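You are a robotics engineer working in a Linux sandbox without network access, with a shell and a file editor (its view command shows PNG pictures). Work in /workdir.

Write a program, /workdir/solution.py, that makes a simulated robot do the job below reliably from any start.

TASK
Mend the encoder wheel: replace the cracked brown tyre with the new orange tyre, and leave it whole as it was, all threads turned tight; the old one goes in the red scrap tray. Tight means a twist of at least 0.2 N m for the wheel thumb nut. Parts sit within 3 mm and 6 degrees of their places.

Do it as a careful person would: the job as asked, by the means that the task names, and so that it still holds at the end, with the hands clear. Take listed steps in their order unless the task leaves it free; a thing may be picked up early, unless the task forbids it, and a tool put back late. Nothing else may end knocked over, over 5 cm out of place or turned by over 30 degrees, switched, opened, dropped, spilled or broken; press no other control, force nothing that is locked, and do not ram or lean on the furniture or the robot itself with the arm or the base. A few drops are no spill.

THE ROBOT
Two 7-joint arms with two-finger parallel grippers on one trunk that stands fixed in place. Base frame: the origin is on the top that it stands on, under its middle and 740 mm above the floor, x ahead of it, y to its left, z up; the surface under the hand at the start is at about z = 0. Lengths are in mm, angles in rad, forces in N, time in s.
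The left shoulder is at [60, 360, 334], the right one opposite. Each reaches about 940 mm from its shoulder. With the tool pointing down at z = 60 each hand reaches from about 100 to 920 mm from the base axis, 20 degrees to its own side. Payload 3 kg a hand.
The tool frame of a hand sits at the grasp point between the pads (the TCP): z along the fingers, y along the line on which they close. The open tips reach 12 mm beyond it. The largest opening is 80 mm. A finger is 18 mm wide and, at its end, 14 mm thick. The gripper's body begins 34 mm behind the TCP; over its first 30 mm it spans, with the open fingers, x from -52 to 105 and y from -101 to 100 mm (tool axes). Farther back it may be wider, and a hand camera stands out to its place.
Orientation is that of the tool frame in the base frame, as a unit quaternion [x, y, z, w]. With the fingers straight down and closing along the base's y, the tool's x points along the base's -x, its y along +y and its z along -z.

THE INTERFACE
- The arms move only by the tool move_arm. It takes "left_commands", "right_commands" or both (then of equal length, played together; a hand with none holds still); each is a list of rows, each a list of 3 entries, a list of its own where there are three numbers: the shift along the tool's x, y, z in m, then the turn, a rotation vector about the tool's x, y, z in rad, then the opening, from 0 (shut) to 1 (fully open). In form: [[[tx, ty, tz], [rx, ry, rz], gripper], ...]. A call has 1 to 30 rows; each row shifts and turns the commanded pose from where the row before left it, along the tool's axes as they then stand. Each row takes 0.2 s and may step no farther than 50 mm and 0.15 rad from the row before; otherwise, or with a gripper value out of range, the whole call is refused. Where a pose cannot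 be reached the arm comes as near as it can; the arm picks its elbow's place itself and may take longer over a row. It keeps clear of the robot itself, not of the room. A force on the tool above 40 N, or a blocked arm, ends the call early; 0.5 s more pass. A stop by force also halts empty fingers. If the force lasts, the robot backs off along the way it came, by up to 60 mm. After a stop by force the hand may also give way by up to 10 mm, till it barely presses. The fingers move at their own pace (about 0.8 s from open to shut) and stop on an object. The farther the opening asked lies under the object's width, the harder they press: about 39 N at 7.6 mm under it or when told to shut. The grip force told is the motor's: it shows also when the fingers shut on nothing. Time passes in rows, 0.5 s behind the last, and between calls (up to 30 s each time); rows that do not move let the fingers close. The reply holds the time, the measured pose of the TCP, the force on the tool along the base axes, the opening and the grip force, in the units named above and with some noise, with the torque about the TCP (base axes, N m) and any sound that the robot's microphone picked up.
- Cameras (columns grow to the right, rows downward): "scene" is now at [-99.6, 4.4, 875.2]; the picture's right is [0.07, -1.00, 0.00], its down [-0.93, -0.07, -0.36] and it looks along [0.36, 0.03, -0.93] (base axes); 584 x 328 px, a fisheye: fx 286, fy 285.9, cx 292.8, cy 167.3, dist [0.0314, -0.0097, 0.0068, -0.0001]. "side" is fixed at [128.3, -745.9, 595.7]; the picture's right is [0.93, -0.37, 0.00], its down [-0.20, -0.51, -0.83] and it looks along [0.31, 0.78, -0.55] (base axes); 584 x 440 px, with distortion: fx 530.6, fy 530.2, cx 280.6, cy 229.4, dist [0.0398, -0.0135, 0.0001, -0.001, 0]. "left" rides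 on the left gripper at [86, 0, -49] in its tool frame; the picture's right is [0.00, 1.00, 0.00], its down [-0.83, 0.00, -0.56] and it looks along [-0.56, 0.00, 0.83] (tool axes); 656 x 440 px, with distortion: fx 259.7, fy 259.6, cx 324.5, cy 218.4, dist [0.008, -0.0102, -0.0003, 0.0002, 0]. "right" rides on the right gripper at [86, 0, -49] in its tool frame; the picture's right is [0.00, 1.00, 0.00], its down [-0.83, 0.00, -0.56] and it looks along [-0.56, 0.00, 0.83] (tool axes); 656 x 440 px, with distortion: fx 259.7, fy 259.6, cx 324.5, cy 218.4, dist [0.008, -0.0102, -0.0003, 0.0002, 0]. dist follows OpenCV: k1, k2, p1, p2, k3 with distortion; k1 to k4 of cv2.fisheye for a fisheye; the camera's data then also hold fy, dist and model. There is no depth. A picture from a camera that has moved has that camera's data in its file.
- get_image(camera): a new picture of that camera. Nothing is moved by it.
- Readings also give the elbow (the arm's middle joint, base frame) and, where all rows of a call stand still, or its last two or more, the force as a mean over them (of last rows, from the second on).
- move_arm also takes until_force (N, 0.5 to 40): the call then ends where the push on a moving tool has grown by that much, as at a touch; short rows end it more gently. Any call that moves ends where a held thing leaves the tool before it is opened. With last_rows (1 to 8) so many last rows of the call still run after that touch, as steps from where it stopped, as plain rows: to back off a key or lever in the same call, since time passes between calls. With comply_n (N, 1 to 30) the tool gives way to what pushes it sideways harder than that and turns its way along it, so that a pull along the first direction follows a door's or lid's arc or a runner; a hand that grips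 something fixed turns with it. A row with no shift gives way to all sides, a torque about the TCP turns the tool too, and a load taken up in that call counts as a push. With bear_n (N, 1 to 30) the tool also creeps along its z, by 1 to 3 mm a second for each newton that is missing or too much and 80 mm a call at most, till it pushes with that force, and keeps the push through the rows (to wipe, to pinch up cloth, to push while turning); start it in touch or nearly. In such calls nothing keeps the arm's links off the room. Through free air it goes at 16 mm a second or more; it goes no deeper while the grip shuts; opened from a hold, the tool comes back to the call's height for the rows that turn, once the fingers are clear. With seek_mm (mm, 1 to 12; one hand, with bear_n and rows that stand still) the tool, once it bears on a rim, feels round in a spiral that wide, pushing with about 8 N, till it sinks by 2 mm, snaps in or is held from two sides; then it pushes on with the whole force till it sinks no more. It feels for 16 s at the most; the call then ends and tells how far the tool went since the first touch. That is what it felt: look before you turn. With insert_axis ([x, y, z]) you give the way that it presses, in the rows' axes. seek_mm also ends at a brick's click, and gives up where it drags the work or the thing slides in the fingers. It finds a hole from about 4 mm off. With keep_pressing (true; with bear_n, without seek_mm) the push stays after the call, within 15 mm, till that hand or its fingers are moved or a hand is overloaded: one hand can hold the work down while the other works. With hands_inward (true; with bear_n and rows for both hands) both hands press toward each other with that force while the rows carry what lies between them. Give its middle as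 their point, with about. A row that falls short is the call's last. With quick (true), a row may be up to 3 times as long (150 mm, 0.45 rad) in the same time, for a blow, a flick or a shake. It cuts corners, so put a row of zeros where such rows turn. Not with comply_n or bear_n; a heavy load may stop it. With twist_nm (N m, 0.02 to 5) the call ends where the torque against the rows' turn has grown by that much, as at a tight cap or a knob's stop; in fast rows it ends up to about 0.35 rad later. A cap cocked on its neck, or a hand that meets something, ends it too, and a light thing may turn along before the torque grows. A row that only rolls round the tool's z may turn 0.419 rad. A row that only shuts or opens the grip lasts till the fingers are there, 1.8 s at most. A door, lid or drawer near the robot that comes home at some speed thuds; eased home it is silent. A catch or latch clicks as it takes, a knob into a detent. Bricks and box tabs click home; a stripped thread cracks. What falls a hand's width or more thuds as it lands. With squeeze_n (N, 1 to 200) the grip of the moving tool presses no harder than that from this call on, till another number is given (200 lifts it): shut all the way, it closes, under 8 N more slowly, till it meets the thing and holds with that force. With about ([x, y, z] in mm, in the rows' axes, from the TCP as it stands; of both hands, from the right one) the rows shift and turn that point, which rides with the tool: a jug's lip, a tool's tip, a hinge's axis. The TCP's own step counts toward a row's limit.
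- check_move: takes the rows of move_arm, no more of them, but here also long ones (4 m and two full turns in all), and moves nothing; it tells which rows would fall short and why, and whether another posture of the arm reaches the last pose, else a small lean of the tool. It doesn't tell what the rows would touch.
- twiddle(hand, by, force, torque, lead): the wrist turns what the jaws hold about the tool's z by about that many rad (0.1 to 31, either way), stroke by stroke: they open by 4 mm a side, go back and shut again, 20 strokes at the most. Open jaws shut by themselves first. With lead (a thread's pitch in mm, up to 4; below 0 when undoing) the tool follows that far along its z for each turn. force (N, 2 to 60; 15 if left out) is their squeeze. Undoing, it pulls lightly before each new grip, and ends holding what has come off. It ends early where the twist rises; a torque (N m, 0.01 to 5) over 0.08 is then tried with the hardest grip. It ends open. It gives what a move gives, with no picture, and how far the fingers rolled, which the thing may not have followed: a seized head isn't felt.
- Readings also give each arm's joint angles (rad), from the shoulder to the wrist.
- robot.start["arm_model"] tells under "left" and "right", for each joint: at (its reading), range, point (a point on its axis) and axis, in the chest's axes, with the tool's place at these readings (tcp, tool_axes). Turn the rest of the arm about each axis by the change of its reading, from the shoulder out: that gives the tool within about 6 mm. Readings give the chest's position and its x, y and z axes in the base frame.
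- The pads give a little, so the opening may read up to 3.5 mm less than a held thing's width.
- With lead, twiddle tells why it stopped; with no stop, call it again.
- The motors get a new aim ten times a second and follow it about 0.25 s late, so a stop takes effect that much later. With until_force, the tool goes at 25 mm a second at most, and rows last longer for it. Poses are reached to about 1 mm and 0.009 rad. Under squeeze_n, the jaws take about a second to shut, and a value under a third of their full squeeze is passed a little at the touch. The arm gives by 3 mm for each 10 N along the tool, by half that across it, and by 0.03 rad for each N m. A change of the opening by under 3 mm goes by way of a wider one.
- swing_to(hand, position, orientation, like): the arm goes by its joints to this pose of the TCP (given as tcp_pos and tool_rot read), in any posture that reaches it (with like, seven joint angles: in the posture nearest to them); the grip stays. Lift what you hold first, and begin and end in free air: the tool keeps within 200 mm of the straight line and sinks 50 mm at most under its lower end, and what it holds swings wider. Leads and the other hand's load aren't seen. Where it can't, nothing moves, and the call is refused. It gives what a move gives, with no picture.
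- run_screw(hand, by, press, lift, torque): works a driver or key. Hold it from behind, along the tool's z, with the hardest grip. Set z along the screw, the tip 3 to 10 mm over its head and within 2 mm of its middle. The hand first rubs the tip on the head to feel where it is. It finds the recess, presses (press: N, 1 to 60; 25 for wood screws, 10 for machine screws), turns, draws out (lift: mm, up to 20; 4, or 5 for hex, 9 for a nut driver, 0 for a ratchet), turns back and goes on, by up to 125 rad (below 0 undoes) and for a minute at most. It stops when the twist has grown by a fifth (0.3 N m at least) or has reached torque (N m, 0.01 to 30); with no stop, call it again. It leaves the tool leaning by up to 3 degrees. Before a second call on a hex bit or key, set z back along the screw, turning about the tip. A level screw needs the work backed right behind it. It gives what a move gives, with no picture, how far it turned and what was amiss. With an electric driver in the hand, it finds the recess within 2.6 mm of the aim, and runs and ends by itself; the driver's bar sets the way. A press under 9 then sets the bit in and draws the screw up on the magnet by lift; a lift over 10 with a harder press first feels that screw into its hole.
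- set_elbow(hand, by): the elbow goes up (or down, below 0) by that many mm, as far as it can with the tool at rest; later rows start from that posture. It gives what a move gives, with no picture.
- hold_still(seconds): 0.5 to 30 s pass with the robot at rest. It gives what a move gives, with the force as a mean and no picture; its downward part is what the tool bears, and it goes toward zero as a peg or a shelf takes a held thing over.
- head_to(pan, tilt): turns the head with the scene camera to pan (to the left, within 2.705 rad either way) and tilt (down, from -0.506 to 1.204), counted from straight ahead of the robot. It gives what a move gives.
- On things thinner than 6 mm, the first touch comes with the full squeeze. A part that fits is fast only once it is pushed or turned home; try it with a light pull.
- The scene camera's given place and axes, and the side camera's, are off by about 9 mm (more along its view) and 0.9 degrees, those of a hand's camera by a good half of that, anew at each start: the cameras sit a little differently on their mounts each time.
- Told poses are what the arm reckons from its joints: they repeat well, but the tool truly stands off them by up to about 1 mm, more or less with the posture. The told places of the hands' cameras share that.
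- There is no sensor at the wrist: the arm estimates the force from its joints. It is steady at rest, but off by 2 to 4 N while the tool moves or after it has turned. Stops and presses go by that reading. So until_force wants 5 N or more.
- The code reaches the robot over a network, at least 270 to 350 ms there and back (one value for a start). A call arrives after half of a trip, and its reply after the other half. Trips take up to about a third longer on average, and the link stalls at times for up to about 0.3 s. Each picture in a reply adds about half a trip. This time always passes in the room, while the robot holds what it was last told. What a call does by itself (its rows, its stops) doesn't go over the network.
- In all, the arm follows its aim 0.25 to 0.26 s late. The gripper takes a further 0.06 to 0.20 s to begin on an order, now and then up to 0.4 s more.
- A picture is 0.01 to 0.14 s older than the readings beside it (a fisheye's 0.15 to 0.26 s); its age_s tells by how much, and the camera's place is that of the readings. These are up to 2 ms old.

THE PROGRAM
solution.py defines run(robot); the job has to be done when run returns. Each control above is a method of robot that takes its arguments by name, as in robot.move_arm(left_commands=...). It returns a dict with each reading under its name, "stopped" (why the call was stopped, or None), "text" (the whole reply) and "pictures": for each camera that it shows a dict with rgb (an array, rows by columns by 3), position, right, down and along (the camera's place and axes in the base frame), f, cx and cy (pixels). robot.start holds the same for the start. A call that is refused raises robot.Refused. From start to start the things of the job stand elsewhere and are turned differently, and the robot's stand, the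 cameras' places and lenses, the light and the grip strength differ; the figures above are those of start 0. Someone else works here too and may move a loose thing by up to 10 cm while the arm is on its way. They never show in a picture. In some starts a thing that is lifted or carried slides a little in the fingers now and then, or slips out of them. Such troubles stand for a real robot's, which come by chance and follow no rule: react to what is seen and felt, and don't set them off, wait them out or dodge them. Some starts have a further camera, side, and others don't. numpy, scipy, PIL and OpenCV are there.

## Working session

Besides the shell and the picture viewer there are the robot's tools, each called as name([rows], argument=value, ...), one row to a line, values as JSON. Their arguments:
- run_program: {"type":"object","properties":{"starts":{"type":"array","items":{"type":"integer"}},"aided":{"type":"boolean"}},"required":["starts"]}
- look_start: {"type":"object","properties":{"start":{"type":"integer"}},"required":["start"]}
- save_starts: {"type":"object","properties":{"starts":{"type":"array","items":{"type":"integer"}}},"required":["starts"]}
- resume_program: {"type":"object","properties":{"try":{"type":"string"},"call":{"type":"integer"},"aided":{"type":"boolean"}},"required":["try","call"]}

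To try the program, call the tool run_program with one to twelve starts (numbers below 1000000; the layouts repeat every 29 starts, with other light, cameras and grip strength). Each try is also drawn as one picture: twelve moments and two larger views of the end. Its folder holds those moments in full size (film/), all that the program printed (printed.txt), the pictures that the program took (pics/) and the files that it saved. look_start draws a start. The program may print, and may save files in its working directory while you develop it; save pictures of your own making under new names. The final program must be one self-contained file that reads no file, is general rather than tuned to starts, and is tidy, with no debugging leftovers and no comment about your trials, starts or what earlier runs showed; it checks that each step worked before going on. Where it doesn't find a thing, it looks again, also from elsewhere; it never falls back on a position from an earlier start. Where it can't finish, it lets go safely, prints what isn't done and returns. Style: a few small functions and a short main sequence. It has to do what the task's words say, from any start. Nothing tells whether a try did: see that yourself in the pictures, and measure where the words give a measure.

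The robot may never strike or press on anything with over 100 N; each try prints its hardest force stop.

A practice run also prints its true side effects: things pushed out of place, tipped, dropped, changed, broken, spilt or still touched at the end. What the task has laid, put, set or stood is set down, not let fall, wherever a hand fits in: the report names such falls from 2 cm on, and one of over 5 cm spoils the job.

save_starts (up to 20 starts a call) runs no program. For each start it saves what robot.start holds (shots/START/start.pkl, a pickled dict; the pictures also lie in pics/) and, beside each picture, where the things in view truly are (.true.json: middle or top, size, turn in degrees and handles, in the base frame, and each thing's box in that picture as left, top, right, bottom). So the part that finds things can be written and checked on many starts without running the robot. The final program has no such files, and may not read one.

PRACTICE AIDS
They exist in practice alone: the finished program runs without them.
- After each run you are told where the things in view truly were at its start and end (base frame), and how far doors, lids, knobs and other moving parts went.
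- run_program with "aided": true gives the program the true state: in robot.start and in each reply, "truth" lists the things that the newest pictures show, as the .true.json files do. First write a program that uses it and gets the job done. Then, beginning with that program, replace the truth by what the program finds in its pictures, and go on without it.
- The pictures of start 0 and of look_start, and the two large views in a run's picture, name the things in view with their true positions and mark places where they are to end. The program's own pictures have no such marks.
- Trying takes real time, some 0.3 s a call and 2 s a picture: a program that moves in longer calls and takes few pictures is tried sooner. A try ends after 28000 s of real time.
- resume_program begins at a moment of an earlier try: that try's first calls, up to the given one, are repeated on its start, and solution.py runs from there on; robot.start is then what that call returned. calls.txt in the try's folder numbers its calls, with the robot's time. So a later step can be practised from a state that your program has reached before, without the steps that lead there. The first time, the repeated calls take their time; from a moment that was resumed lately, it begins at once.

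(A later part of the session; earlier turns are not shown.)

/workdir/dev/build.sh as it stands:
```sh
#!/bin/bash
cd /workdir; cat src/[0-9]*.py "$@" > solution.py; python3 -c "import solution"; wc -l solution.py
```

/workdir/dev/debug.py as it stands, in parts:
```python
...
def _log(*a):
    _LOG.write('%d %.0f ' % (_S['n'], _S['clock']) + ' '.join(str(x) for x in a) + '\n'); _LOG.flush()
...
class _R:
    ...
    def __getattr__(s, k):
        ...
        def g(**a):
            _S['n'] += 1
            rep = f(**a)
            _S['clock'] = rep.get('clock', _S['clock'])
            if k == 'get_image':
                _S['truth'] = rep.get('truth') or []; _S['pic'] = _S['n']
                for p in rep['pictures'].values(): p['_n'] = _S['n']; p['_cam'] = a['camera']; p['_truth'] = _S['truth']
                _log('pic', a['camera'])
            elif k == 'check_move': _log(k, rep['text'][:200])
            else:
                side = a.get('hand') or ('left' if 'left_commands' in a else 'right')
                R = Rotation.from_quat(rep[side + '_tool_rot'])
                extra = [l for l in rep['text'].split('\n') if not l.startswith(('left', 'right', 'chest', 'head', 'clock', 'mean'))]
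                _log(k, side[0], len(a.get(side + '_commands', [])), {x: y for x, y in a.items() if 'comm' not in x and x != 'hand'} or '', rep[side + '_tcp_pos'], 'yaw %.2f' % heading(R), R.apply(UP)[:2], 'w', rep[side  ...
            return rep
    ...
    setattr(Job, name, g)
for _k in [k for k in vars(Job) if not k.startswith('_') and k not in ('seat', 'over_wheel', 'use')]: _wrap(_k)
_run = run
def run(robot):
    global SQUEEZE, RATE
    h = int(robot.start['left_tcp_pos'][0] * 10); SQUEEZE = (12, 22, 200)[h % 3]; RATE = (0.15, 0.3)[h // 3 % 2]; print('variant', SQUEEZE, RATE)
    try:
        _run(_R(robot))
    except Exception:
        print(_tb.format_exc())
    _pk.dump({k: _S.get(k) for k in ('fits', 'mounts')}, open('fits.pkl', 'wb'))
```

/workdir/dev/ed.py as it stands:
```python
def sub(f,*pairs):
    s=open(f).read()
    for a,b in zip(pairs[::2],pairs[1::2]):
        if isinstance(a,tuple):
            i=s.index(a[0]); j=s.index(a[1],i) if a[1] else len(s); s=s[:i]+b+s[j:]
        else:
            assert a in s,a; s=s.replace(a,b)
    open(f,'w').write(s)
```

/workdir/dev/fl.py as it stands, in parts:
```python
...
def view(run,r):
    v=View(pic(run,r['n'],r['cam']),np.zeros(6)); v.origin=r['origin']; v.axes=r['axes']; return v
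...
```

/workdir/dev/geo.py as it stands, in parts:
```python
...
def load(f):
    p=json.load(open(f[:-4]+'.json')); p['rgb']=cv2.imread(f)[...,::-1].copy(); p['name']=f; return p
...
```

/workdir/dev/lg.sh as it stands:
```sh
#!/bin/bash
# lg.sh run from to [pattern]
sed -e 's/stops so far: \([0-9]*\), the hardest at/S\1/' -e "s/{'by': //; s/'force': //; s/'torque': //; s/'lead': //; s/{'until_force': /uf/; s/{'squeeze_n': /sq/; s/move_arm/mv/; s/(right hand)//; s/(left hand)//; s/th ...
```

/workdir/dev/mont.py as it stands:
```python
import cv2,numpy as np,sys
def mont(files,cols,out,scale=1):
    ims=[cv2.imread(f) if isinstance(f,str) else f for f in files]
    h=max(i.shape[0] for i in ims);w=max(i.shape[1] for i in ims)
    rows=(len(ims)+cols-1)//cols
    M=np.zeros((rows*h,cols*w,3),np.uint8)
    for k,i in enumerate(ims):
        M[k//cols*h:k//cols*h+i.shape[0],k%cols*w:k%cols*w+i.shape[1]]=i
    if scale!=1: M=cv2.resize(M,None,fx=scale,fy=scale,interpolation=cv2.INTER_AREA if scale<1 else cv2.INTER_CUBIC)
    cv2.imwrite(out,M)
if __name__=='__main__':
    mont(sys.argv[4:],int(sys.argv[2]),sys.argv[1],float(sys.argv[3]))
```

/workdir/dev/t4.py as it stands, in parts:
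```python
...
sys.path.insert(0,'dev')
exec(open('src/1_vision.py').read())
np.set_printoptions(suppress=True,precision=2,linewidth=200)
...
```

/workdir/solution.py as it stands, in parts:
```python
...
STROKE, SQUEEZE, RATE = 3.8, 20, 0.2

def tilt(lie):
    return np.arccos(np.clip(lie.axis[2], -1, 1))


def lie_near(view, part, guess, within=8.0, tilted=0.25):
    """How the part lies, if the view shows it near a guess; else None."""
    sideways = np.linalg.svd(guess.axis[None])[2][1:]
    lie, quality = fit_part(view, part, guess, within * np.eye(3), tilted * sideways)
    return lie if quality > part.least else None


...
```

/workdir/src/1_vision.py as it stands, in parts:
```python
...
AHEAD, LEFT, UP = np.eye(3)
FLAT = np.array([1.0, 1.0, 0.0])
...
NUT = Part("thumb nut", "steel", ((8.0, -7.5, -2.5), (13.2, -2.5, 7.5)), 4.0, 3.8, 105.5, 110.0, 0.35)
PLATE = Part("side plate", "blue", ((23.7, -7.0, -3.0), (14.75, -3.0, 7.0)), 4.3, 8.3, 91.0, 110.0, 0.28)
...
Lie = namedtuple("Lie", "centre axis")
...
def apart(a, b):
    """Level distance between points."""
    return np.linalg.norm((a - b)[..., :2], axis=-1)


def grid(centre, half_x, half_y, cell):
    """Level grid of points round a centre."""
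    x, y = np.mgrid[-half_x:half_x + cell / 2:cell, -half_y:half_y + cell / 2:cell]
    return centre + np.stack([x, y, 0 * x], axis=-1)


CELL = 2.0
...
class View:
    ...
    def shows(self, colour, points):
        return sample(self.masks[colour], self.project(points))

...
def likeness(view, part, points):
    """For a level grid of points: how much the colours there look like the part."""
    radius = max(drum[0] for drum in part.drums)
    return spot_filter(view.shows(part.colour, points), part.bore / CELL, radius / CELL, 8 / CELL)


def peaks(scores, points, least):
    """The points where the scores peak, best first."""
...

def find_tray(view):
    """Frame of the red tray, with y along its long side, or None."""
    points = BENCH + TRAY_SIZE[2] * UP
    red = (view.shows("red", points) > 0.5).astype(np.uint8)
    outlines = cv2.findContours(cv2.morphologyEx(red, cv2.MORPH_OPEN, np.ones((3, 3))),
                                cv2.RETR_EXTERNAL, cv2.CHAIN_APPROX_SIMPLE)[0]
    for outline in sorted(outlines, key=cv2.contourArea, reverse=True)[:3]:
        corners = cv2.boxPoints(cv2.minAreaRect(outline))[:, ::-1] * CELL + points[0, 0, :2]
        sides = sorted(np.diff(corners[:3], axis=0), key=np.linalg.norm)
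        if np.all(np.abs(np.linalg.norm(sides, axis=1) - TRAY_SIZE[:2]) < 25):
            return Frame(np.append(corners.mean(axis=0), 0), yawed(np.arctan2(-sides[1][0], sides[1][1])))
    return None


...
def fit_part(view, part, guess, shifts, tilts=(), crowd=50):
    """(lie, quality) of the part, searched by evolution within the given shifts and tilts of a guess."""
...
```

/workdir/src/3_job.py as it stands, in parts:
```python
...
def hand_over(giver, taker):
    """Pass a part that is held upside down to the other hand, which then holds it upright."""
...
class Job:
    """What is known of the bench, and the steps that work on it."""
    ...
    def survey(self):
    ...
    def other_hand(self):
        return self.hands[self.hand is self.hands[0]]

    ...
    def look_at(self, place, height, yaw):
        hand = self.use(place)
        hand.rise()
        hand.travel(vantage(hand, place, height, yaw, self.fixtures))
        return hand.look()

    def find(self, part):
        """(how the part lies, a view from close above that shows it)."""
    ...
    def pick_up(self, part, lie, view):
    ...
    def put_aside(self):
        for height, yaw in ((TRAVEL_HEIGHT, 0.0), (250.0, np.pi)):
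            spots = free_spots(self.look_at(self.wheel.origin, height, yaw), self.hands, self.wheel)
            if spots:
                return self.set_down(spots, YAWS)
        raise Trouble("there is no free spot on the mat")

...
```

```bash
cd /workdir; python3 - <<'E'
import sys; sys.path.insert(0,'dev')
from ed import sub
sub('src/1_vision.py',
'''def grid(centre, half_x''','''def tilt(lie):
    return np.arccos(np.clip(lie.axis[2], -1, 1))


def underside(part, axis):
    """How far the part reaches below its middle."""
    return max(radius * np.hypot(*axis[:2]) - level * axis[2] for radius, *levels in part.drums for level in levels)


def grid(centre, half_x''',
'''def find_tray(view):''','''def broad(view, points):
    """For a level grid of points: which lie off the mat, or behind a thing much larger than the parts."""
    bench = ndimage.uniform_filter(view.shows("mat", points) + view.shows("red", points), int(30 / CELL))
    return ndimage.grey_opening(bench < 0.5, int(140 / CELL))


def sightings(view, part, points):
    """The points of a level grid where the colours look like the part, likeliest first."""
    return peaks(likeness(view, part, points) * ~broad(view, points), points, 0.25)


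def find_tray(view):''')
open('src/1_vision.py','a').write('''

def fit_around(view, part, guess, within, tilted):
    lie, quality = fit_part(view, part, guess, within * np.eye(3), tilted * np.linalg.svd(guess.axis[None])[2][1:])
    same_both_ways = len(part.drums) == 1
    return Lie(lie.centre, -lie.axis if same_both_ways and lie.axis[2] < 0 else lie.axis), quality


def lie_near(view, part, guess):
    """How the part lies, if the view shows it near a guess; else None."""
    lie, quality = fit_around(view, part, guess, 10, 0.25)
    return lie if quality > part.least else None


def lie_anywhere(view, part, place, wheel):
    """How the part lies, any way up: at the given place, on the wheel or on the bench. None if it is not seen."""
    seen = sightings(view, part, grid(view.origin * FLAT + 12 * UP, 280, 280, CELL))[:5]
    centres = [place, *sorted(seen, key=lambda point: apart(point, place)), wheel.origin + 100 * UP]
    best, found = part.least, None
    for axes in ((UP, -UP), (AHEAD, LEFT, -AHEAD, -LEFT)):
        for centre in centres:
            for axis in axes[:len(axes) * len(part.drums) // 2]:
                lie, quality = fit_around(view, part, Lie(centre, axis), 14, 0.7)
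                if quality > best:
                    best, found = quality, lie
            if best > 1.4 * part.least:
                return found
    return found
''')
sub('dev/debug.py',
("    global SQUEEZE","    try:\n        _run"),"",
"np.array(rep[side + '_joint angles'])[[0,2,3,5,6]]","np.array(rep[side + '_joint angles']).round(1)",
"elif k == 'check_move': _log(k, rep['text'][:200])","elif k == 'check_move':\n                if 'every row' not in rep['text']: _log(k, rep['text'][:130])",
"('seat', 'over_wheel', 'use')","('seat', 'over_wheel', 'use', 'other_hand', 'seated', 'off_wheel', 'nut_gap', 'lookouts', 'regrip_nut')",
)
E
cat > dev/e13.py <<'E'


def run(robot):
    job = Job(robot)
    job.survey()
    def tour(part):
        for h, yaw in ((150, 0), (230, 0), (150, 2.0), (70, 0), (70, 1.0)):
            v = job.look_at(job.places[part], h, -job.hand.sign * yaw)
            fit_around(v, part, Lie(job.places[part], UP), 10, 0.3)
    for part in (NUT, PLATE):
        job.pick_up(part, *job.find(part))
        hand = job.hand
        hand.load = part, Lie(hand.load[1].centre, hand.load[1].axis)
        taker = job.other_hand()
        _g = grip_pose
        globals()['grip_pose'] = lambda p, l, t: _g(p, Lie(l.centre, -l.axis), t)
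        hand_over(hand, taker)
        globals()['grip_pose'] = _g
        taker.load = part, Lie(taker.load[1].centre, -taker.load[1].axis)
        job.put_aside()
        tour(part)
    _log('MARK flipped')
E
dev/build.sh dev/e13.py dev/debug.py
```

```text
1126 solution.py
```

run_program(starts=[14,21,6,0], aided=true)

```text
start 14: the program ran to its end; ended at 482 s after 252 calls; force stops 0; side effects: et plate is still touched; picture: runs/019_start14/film.png
truly, at the start (base frame, mm): new orange tyre middle [178.0, 125.0, 8.0], turned -176.0 degrees; blue side plate middle [270.0, 0.0, 91.0], turned -90.0 degrees; wheel thumb nut middle [270.0, 0.0, 105.0], turned -90.0 degrees; cracked brown tyre middle [270.0, 0.0, 76.0], turned -90.0 degrees; scrap top [320.0, -235.0, 4.0], turned -90.0 degrees; leaflet middle [539.0, -88.0, 133.0], turned -101.0 degrees; red scrap tray middle [320.0, -235.0, 14.0], turned -90.0 degrees; smooth black tyre middle [385.0, 200.0, 8.0], turned -90.0 degrees
truly, at the end (base frame, mm): new orange tyre middle [178.0, 125.0, 8.0], turned -176.0 degrees; blue side plate middle [400.0, 0.0, 480.0], turned 0.0 degrees; wheel thumb nut middle [286.0, 140.0, 8.0], turned 15.0 degrees; cracked brown tyre middle [270.0, 0.0, 76.0], turned -90.0 degrees; scrap top [320.0, -235.0, 4.0], turned -90.0 degrees; leaflet middle [539.0, -88.0, 133.0], turned -101.0 degrees
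252 Traceback (most recent call last):
  File "solution.py", line 1123, in run
    _run(_R(robot))
    ~~~~^^^^^^^^^^^
  File "solution.py", line 1052, in run
    job.put_aside()
    ~~~~~~~~~~~~~^^
  File "solution.py", line 1117, in g
    _log('>>>', name, *[x.name for x in a if isinstance(x, Part)]); return f(self, *a, **k)
                                                                           ~^^^^^^^^^^^^^^^
  File "solution.py", line 880, in put_aside
    spots = free_spots(self.look_at(self.wheel.origin, height, yaw), self.hands, self.wheel)
                       ~~~~~~~~~~~~^^^^^^^^^^^^^^^^^^^^^^^^^^^^^^^^
  File "solution.py", line 1117, in g
    _log('>>>', name, *[x.name for x in a if isinstance(x, Part)]); return f(self, *a, **k)
                                                                           ~^^^^^^^^^^^^^^^
  File "solution.py", line 807, in look_at
    hand = self.use(place)
  File "solution.py", line 773, in use
    self.other_hand().park()
    ~~~~~~~~~~~~~~~~~~~~~~^^
  File "solution.py", line 546, in park
    self.travel(self.gate)
    ~~~~~~~~~~~^^^^^^^^^^^
  File "solution.py", line 523, in travel
    raise Trouble(f"the {self.side} hand has no way to {goal.origin.round()}")
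<run_path>.Trouble: the right hand has no way to [ 300. -620.  480.]

start 21: the program ran to its end; ended at 429 s after 225 calls; force stops 0; side effects: et plate is still touched; picture: runs/019_start21/film.png
truly, at the start (base frame, mm): new orange tyre middle [218.0, 201.0, 8.0], turned 46.0 degrees; blue side plate middle [270.0, 50.0, 91.0], turned -90.0 degrees; wheel thumb nut middle [270.0, 50.0, 105.0], turned -90.0 degrees; cracked brown tyre middle [270.0, 50.0, 76.0], turned -90.0 degrees; scrap top [320.0, -185.0, 4.0], turned -90.0 degrees; leaflet middle [534.0, 15.0, 133.0], turned -91.0 degrees; red scrap tray middle [320.0, -185.0, 14.0], turned -90.0 degrees; smooth black tyre middle [385.0, 250.0, 8.0], turned -90.0 degrees; core tube middle [365.0, -465.0, 26.0], turned -90.0 degrees
truly, at the end (base frame, mm): new orange tyre middle [218.0, 201.0, 8.0], turned 46.0 degrees; blue side plate middle [400.0, 1.0, 480.0], turned 0.0 degrees; wheel thumb nut middle [326.0, 273.0, 8.0], turned 124.0 degrees; cracked brown tyre middle [270.0, 50.0, 76.0], turned -90.0 degrees; scrap top [320.0, -185.0, 4.0], turned -90.0 degrees; leaflet middle [534.0, 15.0, 133.0], turned -91.0 degrees
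225 Traceback (most recent call last):
  File "solution.py", line 1123, in run
    _run(_R(robot))
    ~~~~^^^^^^^^^^^
  File "solution.py", line 1052, in run
    job.put_aside()
    ~~~~~~~~~~~~~^^
  File "solution.py", line 1117, in g
    _log('>>>', name, *[x.name for x in a if isinstance(x, Part)]); return f(self, *a, **k)
                                                                           ~^^^^^^^^^^^^^^^
  File "solution.py", line 880, in put_aside
    spots = free_spots(self.look_at(self.wheel.origin, height, yaw), self.hands, self.wheel)
                       ~~~~~~~~~~~~^^^^^^^^^^^^^^^^^^^^^^^^^^^^^^^^
  File "solution.py", line 1117, in g
    _log('>>>', name, *[x.name for x in a if isinstance(x, Part)]); return f(self, *a, **k)
                                                                           ~^^^^^^^^^^^^^^^
  File "solution.py", line 807, in look_at
    hand = self.use(place)
  File "solution.py", line 773, in use
    self.other_hand().park()
    ~~~~~~~~~~~~~~~~~~~~~~^^
  File "solution.py", line 546, in park
    self.travel(self.gate)
    ~~~~~~~~~~~^^^^^^^^^^^
  File "solution.py", line 523, in travel
    raise Trouble(f"the {self.side} hand has no way to {goal.origin.round()}")
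<run_path>.Trouble: the right hand has no way to [ 300. -620.  480.]

start 6: the program ran to its end; ended at 538 s after 284 calls; force stops 0; side effects: none; picture: runs/019_start6/film.png
truly, at the start (base frame, mm): new orange tyre middle [234.0, 198.0, 8.0], turned 41.0 degrees; blue side plate middle [220.0, 50.0, 91.0], turned -90.0 degrees; wheel thumb nut middle [220.0, 50.0, 105.0], turned -90.0 degrees; cracked brown tyre middle [220.0, 50.0, 76.0], turned -90.0 degrees; scrap top [270.0, -185.0, 4.0], turned -90.0 degrees; leaflet middle [478.0, -48.0, 133.0], turned -87.0 degrees; smooth black tyre middle [335.0, 250.0, 8.0], turned -90.0 degrees; red scrap tray middle [270.0, -185.0, 14.0], turned -90.0 degrees
truly, at the end (base frame, mm): new orange tyre middle [234.0, 198.0, 8.0], turned 41.0 degrees; blue side plate middle [313.0, -67.0, 7.0], turned 120.0 degrees; wheel thumb nut middle [180.0, -85.0, 8.0], turned -146.0 degrees; cracked brown tyre middle [220.0, 50.0, 76.0], turned -90.0 degrees; scrap top [270.0, -185.0, 4.0], turned -90.0 degrees; red scrap tray middle [270.0, -185.0, 14.0], turned -90.0 degrees; leaflet middle [478.0, -48.0, 133.0], turned -87.0 degrees; smooth black tyre middle [335.0, 250.0, 8.0], turned -90.0 degrees; core tube middle [315.0, -465.0, 26.0], turned -90.0 degrees

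start 0: the program ran to its end; ended at 520 s after 285 calls; force stops 1, the hardest at 40 N; side effects: et plate is still touched; picture: runs/019_start0/film.png
truly, at the start (base frame, mm): new orange tyre middle [249.0, 197.0, 8.0], turned 84.0 degrees; blue side plate middle [270.0, -50.0, 91.0], turned -90.0 degrees; wheel thumb nut middle [270.0, -50.0, 105.0], turned -90.0 degrees; cracked brown tyre middle [270.0, -50.0, 76.0], turned -90.0 degrees; scrap top [320.0, -285.0, 4.0], turned -90.0 degrees; leaflet middle [532.0, -114.0, 133.0], turned -84.0 degrees; red scrap tray middle [320.0, -285.0, 14.0], turned -90.0 degrees; smooth black tyre middle [385.0, 150.0, 8.0], turned -90.0 degrees; core tube middle [365.0, -565.0, 26.0], turned -90.0 degrees; core tube middle [361.0, -625.0, 26.0], turned -90.0 degrees; needle holder middle [295.0, -605.0, 14.0], turned -90.0 degrees
truly, at the end (base frame, mm): new orange tyre middle [249.0, 197.0, 8.0], turned 84.0 degrees; blue side plate middle [400.0, 1.0, 480.0], turned 0.0 degrees; wheel thumb nut middle [287.0, 92.0, 8.0], turned -30.0 degrees; cracked brown tyre middle [270.0, -50.0, 76.0], turned -90.0 degrees; scrap top [320.0, -285.0, 4.0], turned -90.0 degrees; leaflet middle [532.0, -114.0, 133.0], turned -84.0 degrees
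285 Traceback (most recent call last):
  File "solution.py", line 1123, in run
    _run(_R(robot))
    ~~~~^^^^^^^^^^^
  File "solution.py", line 1052, in run
    job.put_aside()
    ~~~~~~~~~~~~~^^
  File "solution.py", line 1117, in g
    _log('>>>', name, *[x.name for x in a if isinstance(x, Part)]); return f(self, *a, **k)
                                                                           ~^^^^^^^^^^^^^^^
  File "solution.py", line 880, in put_aside
    spots = free_spots(self.look_at(self.wheel.origin, height, yaw), self.hands, self.wheel)
                       ~~~~~~~~~~~~^^^^^^^^^^^^^^^^^^^^^^^^^^^^^^^^
  File "solution.py", line 1117, in g
    _log('>>>', name, *[x.name for x in a if isinstance(x, Part)]); return f(self, *a, **k)
                                                                           ~^^^^^^^^^^^^^^^
  File "solution.py", line 807, in look_at
    hand = self.use(place)
  File "solution.py", line 773, in use
    self.other_hand().park()
    ~~~~~~~~~~~~~~~~~~~~~~^^
  File "solution.py", line 546, in park
    self.travel(self.gate)
    ~~~~~~~~~~~^^^^^^^^^^^
  File "solution.py", line 523, in travel
    raise Trouble(f"the {self.side} hand has no way to {goal.origin.round()}")
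<run_path>.Trouble: the right hand has no way to [ 300. -620.  480.]
```

```bash
cd /workdir; export W=210; dev/lg.sh 019_start14 112 156 | sed 's/ w [0-9.]* g [0-9.]*//; s/Tz [-0-9.]* //' ; echo; dev/lg.sh 019_start14 232 252 '^[0-9]' | sed 's/ w [0-9.]* g [0-9.]*//; s/Tz [-0-9.]* //'; grep -m1 -B3 "40 N" runs/019_start0/log.txt | cut -c1-300
```

```text
112 221 mv r 19 {'twist_nm': 0.3} [270.3, -0.2, 119] yaw 0.85 [ 0. -0.01] F [-1.1, 0.5, 2.2] j [ 0.5 0.1 0.5 2.7 -0.1 0.4 0.3] stopped in row 5 : the torque grew by the amount asked
113 223 mv r 1 sq200} [270.3, -0.2, 119] yaw 0.85 [ 0.01 -0.01] F [-1.5, 1.5, 2.3] j [ 0.5 0.1 0.5 2.7 -0.1 0.4 0.3]
114 224 mv r 6 uf12} [270.3, -0.2, 119] yaw 0.85 [ 0. -0.01] F [-0.4, -0.5, 0] j [ 0.5 0.1 0.5 2.7 -0.1 0.4 0.3] stopped in row 4 : touch
115 225 mv r 1 uf15} [270.3, -0.2, 119] yaw 0.85 [ 0. -0.01] F [-0.2, 0.1, -0.1] j [ 0.5 0.1 0.5 2.7 -0.1 0.4 0.3]
116 227 mv r 1 sq200} [270.2, -0.2, 119] yaw 0.85 [ 0. -0.01] F [-0.2, 0.2, -0.3] j [ 0.5 0.1 0.5 2.7 -0.1 0.4 0.3]
117 228 mv r 3 [270.6, -0.7, 118.6] yaw -0.01 [ 0.01 -0.01] F [1.7, -1.8, -2.6] j [ 0.6 0.1 0.5 2.7 -0.1 0.4 1.1]
118 228 FIT nut_gap<regrip_nut thumb nut [269.28 0.17 112.93] [0. 0.] up q 0.57 TRUE [270, 0, 112] 0 -7.0 err [-0.7 0.2 0.9]
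119 230 mv r 1 [270, 0.1, 119.6] yaw -0.01 [0. 0.] F [1.8, -1.2, -4] j [ 0.6 0.1 0.5 2.7 -0.1 0.4 1.1]
120 232 mv r 1 sq20} [269.9, -0.4, 119.6] yaw -0.01 [0. 0.] F [2.4, -4, -2.9] j [ 0.6 0.1 0.5 2.7 -0.1 0.4 1.1]
121 238 mv r 19 {'twist_nm': 0.3} [269.6, -0.8, 120.3] yaw -2.49 [-0. -0.] F [-2.8, -4.8, 15.2] j [ 0.3 0.1 0.7 2.7 -0.1 0.4 -2.7]
122 240 mv r 1 sq200} [269.6, -0.8, 120.3] yaw -2.49 [-0. -0.] F [-2, -3, 12.4] j [ 0.3 0.1 0.7 2.7 -0.1 0.4 -2.7]
123 241 mv r 6 uf12} [269.6, -0.8, 120.4] yaw -2.49 [-0. -0.] F [0.2, -3.8, 0.6] j [ 0.3 0.1 0.7 2.7 -0.1 0.4 -2.7] stopped in row 5 : touch
124 242 mv r 1 uf15} [269.6, -0.8, 120.4] yaw -2.49 [-0.01 -0. ] F [0.5, -4.1, 1] j [ 0.3 0.1 0.7 2.7 -0.1 0.4 -2.7]
125 244 mv r 1 sq200} [269.5, -0.9, 120.3] yaw -2.49 [-0. -0.] F [0.5, 0.5, -0.2] j [ 0.3 0.1 0.7 2.7 -0.1 0.4 -2.7]
126 247 mv r 10 [269.9, 0.4, 120.2] yaw -0.00 [-0. 0.] F [0.8, -5, -4.2] j [ 0.5 0.1 0.5 2.7 -0.1 0.4 1.1]
127 247 FIT nut_gap<regrip_nut thumb nut [269.22 0.23 113.47] [0. 0.] up q 0.58 TRUE [270, 0, 113] 0 -156.0 err [-0.8 0.2 0.5]
128 249 mv r 1 [269.9, 0.6, 120.2] yaw 0.01 [-0. -0.] F [0, -4.8, -4.4] j [ 0.5 0.1 0.5 2.7 -0.1 0.4 1.1]
129 251 mv r 1 sq20} [269.9, -0.4, 120.3] yaw 0.01 [0. 0.] F [-0.3, -9.4, -5.1] j [ 0.5 0.1 0.5 2.7 -0.1 0.4 1.1]
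130 258 mv r 19 {'twist_nm': 0.3} [270.4, 0.2, 120.7] yaw -2.48 [-0. 0.] F [-0.7, 2.5, 10.6] j [ 0.3 0.1 0.7 2.7 -0.1 0.4 -2.7]
131 259 mv r 1 sq200} [270.4, 0.2, 120.7] yaw -2.48 [-0. 0.] F [-0.8, 2.9, 10.4] j [ 0.3 0.1 0.7 2.7 -0.1 0.4 -2.7]
132 261 mv r 6 uf12} [270.7, 0.4, 127.4] yaw -2.48 [-0. 0.] F [-0.1, -1.3, -3] j [ 0.3 0. 0.8 2.7 -0.1 0.4 -2.7]
133 261 FIT nut_gap<unscrew thumb nut [270.57 0.88 120.23] [0. 0.] up q 0.26 TRUE [270, 0, 120] 0 61.0 err [0.6 0.9 0.2]
134 264 mv r 6 [270.1, 0.8, 147.8] yaw -2.48 [-0. 0.] F [-2.8, 0.1, -1.6] j [ 0.3 -0. 0.8 2.7 0.1 0.5 -2.8]
135 265 set_elbow r 0 200} [270.1, 0.7, 147.6] yaw -2.48 [-0. 0.] F [-2.2, 0, -1] j [ 0.3 -0. 0.8 2.7 0.1 0.5 -2.8]
137 269 mv r 12 [269, -0.8, 480.7] yaw -2.48 [-0. 0.] F [-0.4, 0.5, -1.9] j [ 0.4 -0.5 0.5 2.1 0.3 1.5 -3. ]
138 276 mv r 30 [396.7, -4.7, 478.4] yaw 1.67 [-0.06 1. ] F [0.5, 2.4, 2.3] j [ 0.2 -0.5 0.2 2.6 1.8 1.3 -2.9]
139 277 mv r 1 [401.3, -6.5, 478.8] yaw 1.57 [-0. 1.] F [2.5, 3.5, 1.9] j [ 0.2 -0.5 0.2 2.6 1.9 1.3 -2.9]
140 278 mv l 1 sq200} [-208.6, 779.4, 478.3] yaw 1.40 [ 0.01 -0. ] F [1, -2.5, -1.1] j [-0.8 -0.5 -1.1 1.9 -0.4 1.5 -0.4]
142 283 mv l 18 [300.3, 619.5, 479.8] yaw -0.00 [0. 0.] F [-1.4, 0.2, -1.4] j [-0.3 -0.7 -0.4 2.3 -0.2 1.5 -0.6]
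144 289 mv l 26 [402, 71.3, 479.8] yaw -1.57 [ 0. -1.] F [-2.6, 1.5, -3] j [ 1. -0.7 -0.6 2.6 1.5 0.9 -1.4]
145 289 FIT <genexpr><lie_in_hand thumb nut [401.06 1.14 478.38] [ 1. -89.] DOWN q 0.09 TRUE [401, 2, 479] 90 0.0 err [ 0.1 -0.9 -0.6]
145 289 FIT <genexpr><lie_in_hand thumb nut [401.06 1.13 478.38] [ 1. -89.] DOWN q 0.09 TRUE [401, 2, 479] 90 0.0 err [ 0.1 -0.9 -0.6]
146 291 mv r 1 [399.8, -6.1, 479.8] yaw 1.57 [-0. 1.] F [3.6, 1.3, 1.4] j [ 0.2 -0.5 0.2 2.6 1.9 1.3 -2.9]
147 296 mv l 18 uf7} [399.9, 0.2, 479.7] yaw -1.57 [ 0. -1.] F [-1.1, 1.2, -0.5] j [ 1.1 -0.5 -0.5 2.5 1.7 0.9 -1.4]
148 297 mv l 1 sq200} [400.1, 0.5, 479.7] yaw -1.57 [ 0. -1.] F [-0.7, 0, -0.5] j [ 1.1 -0.5 -0.5 2.5 1.7 0.9 -1.4]
149 299 mv r 1 sq200} [399.8, -6.1, 479.7] yaw 1.57 [-0. 1.] F [2.4, 1.9, 2.5] j [ 0.2 -0.5 0.2 2.6 1.9 1.3 -2.9]
150 301 mv r 8 [400.5, -77.6, 479.9] yaw 1.57 [-0. 1.] F [2.6, 2.8, 3.2] j [ 0.2 -0.6 0.1 2.7 1.7 1.4 -2.9]
150 301 >>> put_aside
150 301 >>> look_at
152 308 mv r 26 [297.4, -619.2, 479.7] yaw -0.01 [0. 0.] F [0.6, -3, -8.5] j [-1.2 -0.7 0.2 2.3 0.2 1.5 -1. ]
153 309 mv r 1 [301, -620.5, 479.4] yaw 0.01 [-0.01 0. ] F [0.2, -3.6, -8] j [-1.2 -0.7 0.2 2.3 0.1 1.5 -1. ]
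154 313 mv r 14 [-209.1, -779.9, 478.1] yaw -1.40 [ 0. -0.] F [1, -7.2, -12.3] j [-1.8 -0.2 -0.3 1.9 -0.1 1.4 -0.7]
154 313 >>> calibrate
156 319 mv l 26 [300.5, 0.3, 479.1] yaw -0.01 [0.01 0.01] F [1.5, -1.6, 2] j [ 0.1 -0.5 0.7 2.1 0.3 1.5 0.7]

232 442 mv r 6 [270.5, 0.6, 120.7] yaw 0.00 [ 0. -0.] F [-1.2, -3.4, -2.6] j [-1. -0.1 2.1 2.7 0.2 0.4 0.9]
233 444 mv r 3 [270.4, 1.2, 150.9] yaw 0.00 [0. 0.] F [-0.5, 0.5, 0.5] j [-1. 0.1 2. 2.7 -0.2 0.5 1.1]
234 445 set_elbow r 0 200} [270.3, 1.3, 150.9] yaw 0.00 [0. 0.] F [0.1, 0.8, -0.1] j [-1. 0.1 2. 2.7 -0.2 0.5 1.1]
236 448 mv r 11 [269.8, 1.4, 480.8] yaw 0.00 [0. 0.] F [-0.9, -0.4, 0.4] j [-1.2 0.6 2.5 2.1 -0.4 1.5 1.4]
237 454 mv r 26 [401.5, -10.4, 480.9] yaw 1.57 [0. 1.] F [0.7, 7.3, 9.7] j [-1. 1. 1.6 2.3 -1.9 -0.5 -0. ]
238 456 mv l 1 sq200} [-209.4, 780.5, 481.5] yaw 1.40 [-0. -0.] F [2.9, -3.7, 1] j [-1. -0.4 -0.9 1.9 -0.3 1.5 -0.5]
240 460 mv l 18 [299.6, 620.2, 480.9] yaw -0.00 [0. 0.] F [1.7, -0.6, -1.2] j [-0.5 -0.7 -0.2 2.3 -0.2 1.5 -0.7]
242 467 mv l 26 [402.5, 78.7, 481.7] yaw -1.56 [ 0.01 -1. ] F [-1.7, 2.4, -2.3] j [ 0.6 -0.6 -0.3 2.6 1.6 1.2 -1.3]
243 468 mv l 1 [399.9, 78.1, 480.9] yaw -1.58 [-0.01 -1. ] F [0, 1.7, -1.7] j [ 0.6 -0.6 -0.3 2.6 1.6 1.2 -1.3]
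244 468 FIT <genexpr><lie_in_hand side plate [401.73 1.04 480.47] [ -0. -90.] up q 0.60 TRUE [402, 1, 481] 89 0.0 err [-0.3 0. -0.5]
244 468 FIT <genexpr><lie_in_hand side plate [401.72 1.05 480.48] [ -0. -90.] up q 0.60 TRUE [402, 1, 481] 89 0.0 err [-0.3 0. -0.5]
245 470 mv r 1 [399.3, -11.4, 480.4] yaw 1.58 [-0.01 1. ] F [1.3, 4.4, 10.1] j [-1. 1. 1.6 2.3 -2. -0.5 0. ]
246 474 mv l 18 uf7} [400.4, 7.4, 479.9] yaw -1.57 [ 0. -1.] F [-1.8, 0.6, 0.9] j [ 0.7 -0.5 -0.1 2.6 1.8 1.1 -1.4]
247 476 mv l 1 sq200} [400.5, 7.8, 479.9] yaw -1.57 [ 0. -1.] F [-2.4, 0.8, 0.7] j [ 0.7 -0.5 -0.1 2.6 1.8 1.1 -1.4]
248 478 mv r 1 sq200} [399.5, -11.5, 480.3] yaw 1.58 [-0.01 1. ] F [0.5, 5.7, 9.5] j [-1. 1. 1.6 2.3 -2. -0.5 0. ]
249 480 mv r 7 [399.5, -80.9, 480.2] yaw 1.57 [0. 1.] F [1.7, 7.7, 10] j [-1.2 1.1 1.7 2.3 -2.2 -0.6 0.3]
249 480 >>> put_aside
249 480 >>> look_at
250 480 check_move right hand would fall short: row 4, 5, 6, 7, 8, 9 (row 4: joint 5, 6 at its end (1 is at the shoulder); short by 28.0 mm and 0.105
251 480 check_move right hand would fall short: row 2, 3, 4, 5, 6, 7, 8, 9, 10, 11, 12, 13 (row 2: joint 5, 6 at its end (1 is at the shoulder); shor
252 480 check_move right hand would fall short: row 4, 5, 6, 7, 8, 9, 10, 11, 12, 13 (row 4: joint 3, 5, 7 at its end (1 is at the shoulder); short b
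252 480 PRINT Traceback (most recent call last):
209 390 FIT <genexpr><lie_in_hand thumb nut [289.17  89.68  52.89] [ 1. -1.] DOWN q 0.54 TRUE [288.0, 91.0, 53.0] 177 -30.0 err [ 1.2 -1.3 -0.1]
209 390 FIT <genexpr><lie_in_hand thumb nut [289.16  89.7   52.91] [ 1. -1.] DOWN q 0.54 TRUE [288.0, 91.0, 53.0] 177 -30.0 err [ 1.2 -1.3 -0.1]
210 394 move_arm l 8 {'until_force': 7} [287.3, 89.2, 17.2] yaw -1.30 [-0.02  0.09] w 25.5 g 39.0 F [0.7, -0.4, 0.0] Tz 0.21 j [ 0.7  0.3  0.1  2.7 -0.5  0.2 -0. ]
211 396 move_arm l 11 {'until_force': 7} [286.7, 89.8, 13.0] yaw -1.31 [-0.02  0.1 ] w 25.5 g 38.8 F [0.0, 0.6, -0.1] Tz -0.15 j [ 0.7  0.3  0.1  2.7 -0.5  0.2 -0. ] stops so far: 1, the hardest at 40 N stopped in row 6 (left hand): the force on the tool passed its limit at 40 N (the readings are fr
```

View /workdir/runs/019_start14/film.png

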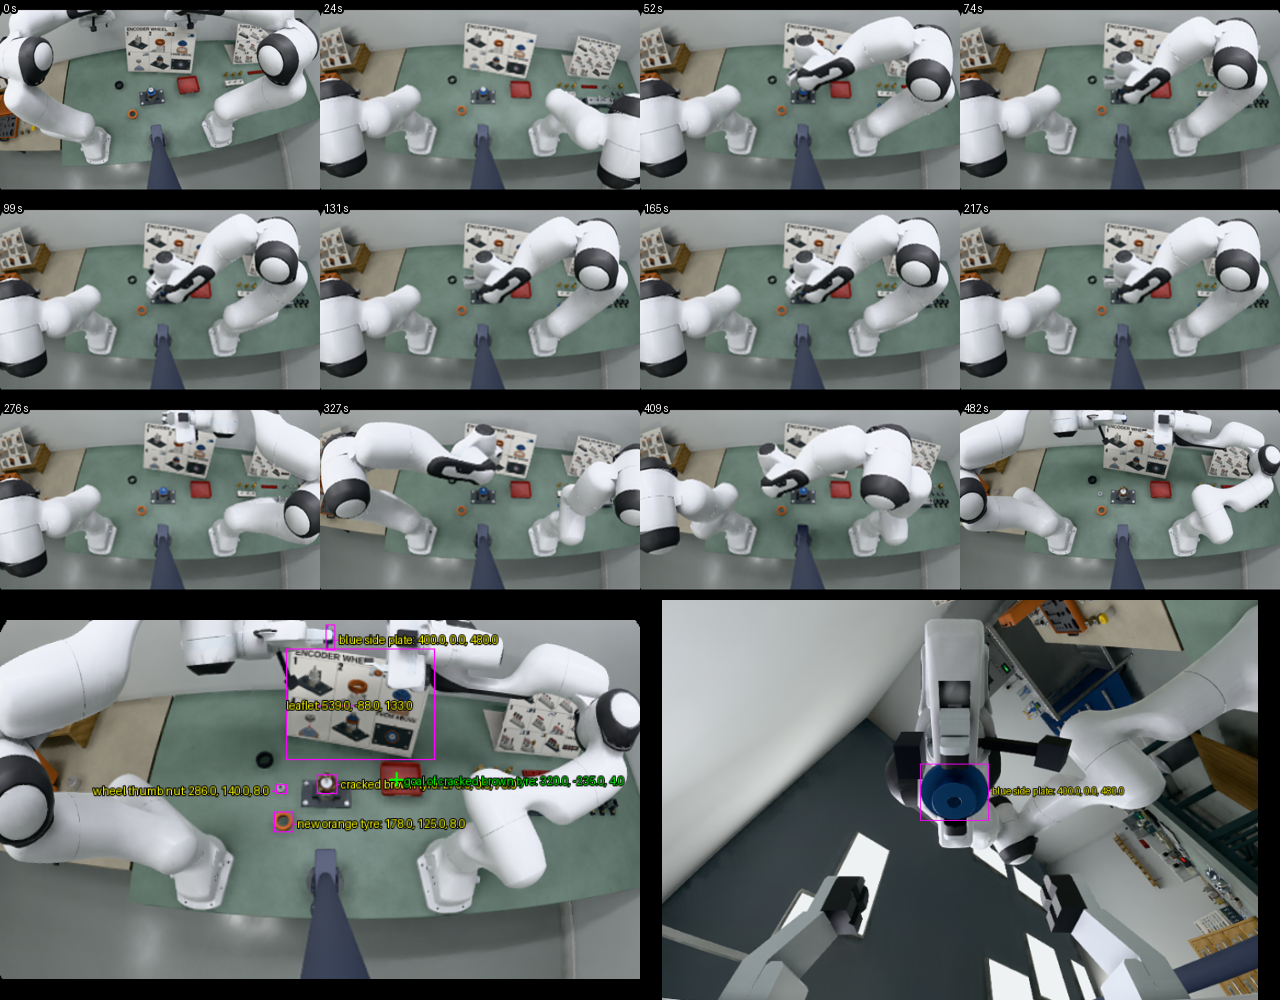

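```bash
cd /workdir; grep -h "FIT fit_around<tour" runs/019_start{6,14}/log.txt | cut -c1-170; python3 dev/fl.py 019_start6:$(grep -h "FIT fit_around<tour" runs/019_start6/log.txt | cut -d' ' -f1 | sed -n '1p;2p;4p;6p;7p;9p' | paste -sd,)
```

```text
164 316 FIT fit_around<tour thumb nut [177.67 -84.4   16.21] [-19.   1.] up q 0.73 TRUE [180.0, -85.0, 8.0] 180 -146.0 err [-2.3  0.6  8.2]
169 320 FIT fit_around<tour thumb nut [176.66 -84.04  20.86] [-15.  -1.] up q 0.79 TRUE [180.0, -85.0, 8.0] 180 -146.0 err [-3.3  1.  12.9]
175 328 FIT fit_around<tour thumb nut [181.39 -81.42  20.53] [10. 17.] up q 0.84 TRUE [180.0, -85.0, 8.0] 180 -146.0 err [ 1.4  3.6 12.5]
181 336 FIT fit_around<tour thumb nut [189.09 -85.14  -5.81] [10.  1.] up q 0.74 TRUE [180.0, -85.0, 8.0] 180 -146.0 err [  9.1  -0.1 -13.8]
188 344 FIT fit_around<tour thumb nut [182.16 -88.44  -0.82] [ 4. -9.] up q 0.83 TRUE [180.0, -85.0, 8.0] 180 -146.0 err [ 2.2 -3.4 -8.8]
260 509 FIT fit_around<tour side plate [316.67 -66.27   4.24] [-25.   1.] up q 0.45 TRUE [313.0, -67.0, 7.0] 180 120.0 err [ 3.7  0.7 -2.8]
265 513 FIT fit_around<tour side plate [314.56 -65.84   7.99] [-18.   2.] up q 0.49 TRUE [313.0, -67.0, 7.0] 180 120.0 err [1.6 1.2 1. ]
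271 522 FIT fit_around<tour side plate [325.02 -91.4   73.51] [ 10. -22.] up q 0.48 TRUE [313.0, -67.0, 7.0] 180 120.0 err [ 12.  -24.4  66.5]
277 530 FIT fit_around<tour side plate [313.4  -66.07  16.55] [-1.  0.] up q 0.37 TRUE [313.0, -67.0, 7.0] 180 120.0 err [0.4 0.9 9.5]
284 538 FIT fit_around<tour side plate [313.05 -66.17  17.27] [-1. -1.] up q 0.36 TRUE [313.0, -67.0, 7.0] 180 120.0 err [ 0.   0.8 10.3]
195 392 FIT fit_around<tour thumb nut [283.63 140.33  18.63] [-22.   0.] up q 0.74 TRUE [286.0, 140.0, 8.0] 180 15.0 err [-2.4  0.3 10.6]
200 398 FIT fit_around<tour thumb nut [284.59 139.63   8.42] [1. 3.] up q 0.77 TRUE [286.0, 140.0, 8.0] 180 15.0 err [-1.4 -0.4  0.4]
206 406 FIT fit_around<tour thumb nut [287.2  139.56  11.46] [  4. -21.] up q 0.86 TRUE [286.0, 140.0, 8.0] 180 15.0 err [ 1.2 -0.4  3.5]
212 415 FIT fit_around<tour thumb nut [294.6  139.15  -2.83] [17.  6.] up q 0.62 TRUE [286.0, 140.0, 8.0] 180 15.0 err [  8.6  -0.8 -10.8]
219 423 FIT fit_around<tour thumb nut [289.35 144.31  -1.75] [ 1. 11.] up q 0.65 TRUE [286.0, 140.0, 8.0] 180 15.0 err [ 3.4  4.3 -9.7]
```

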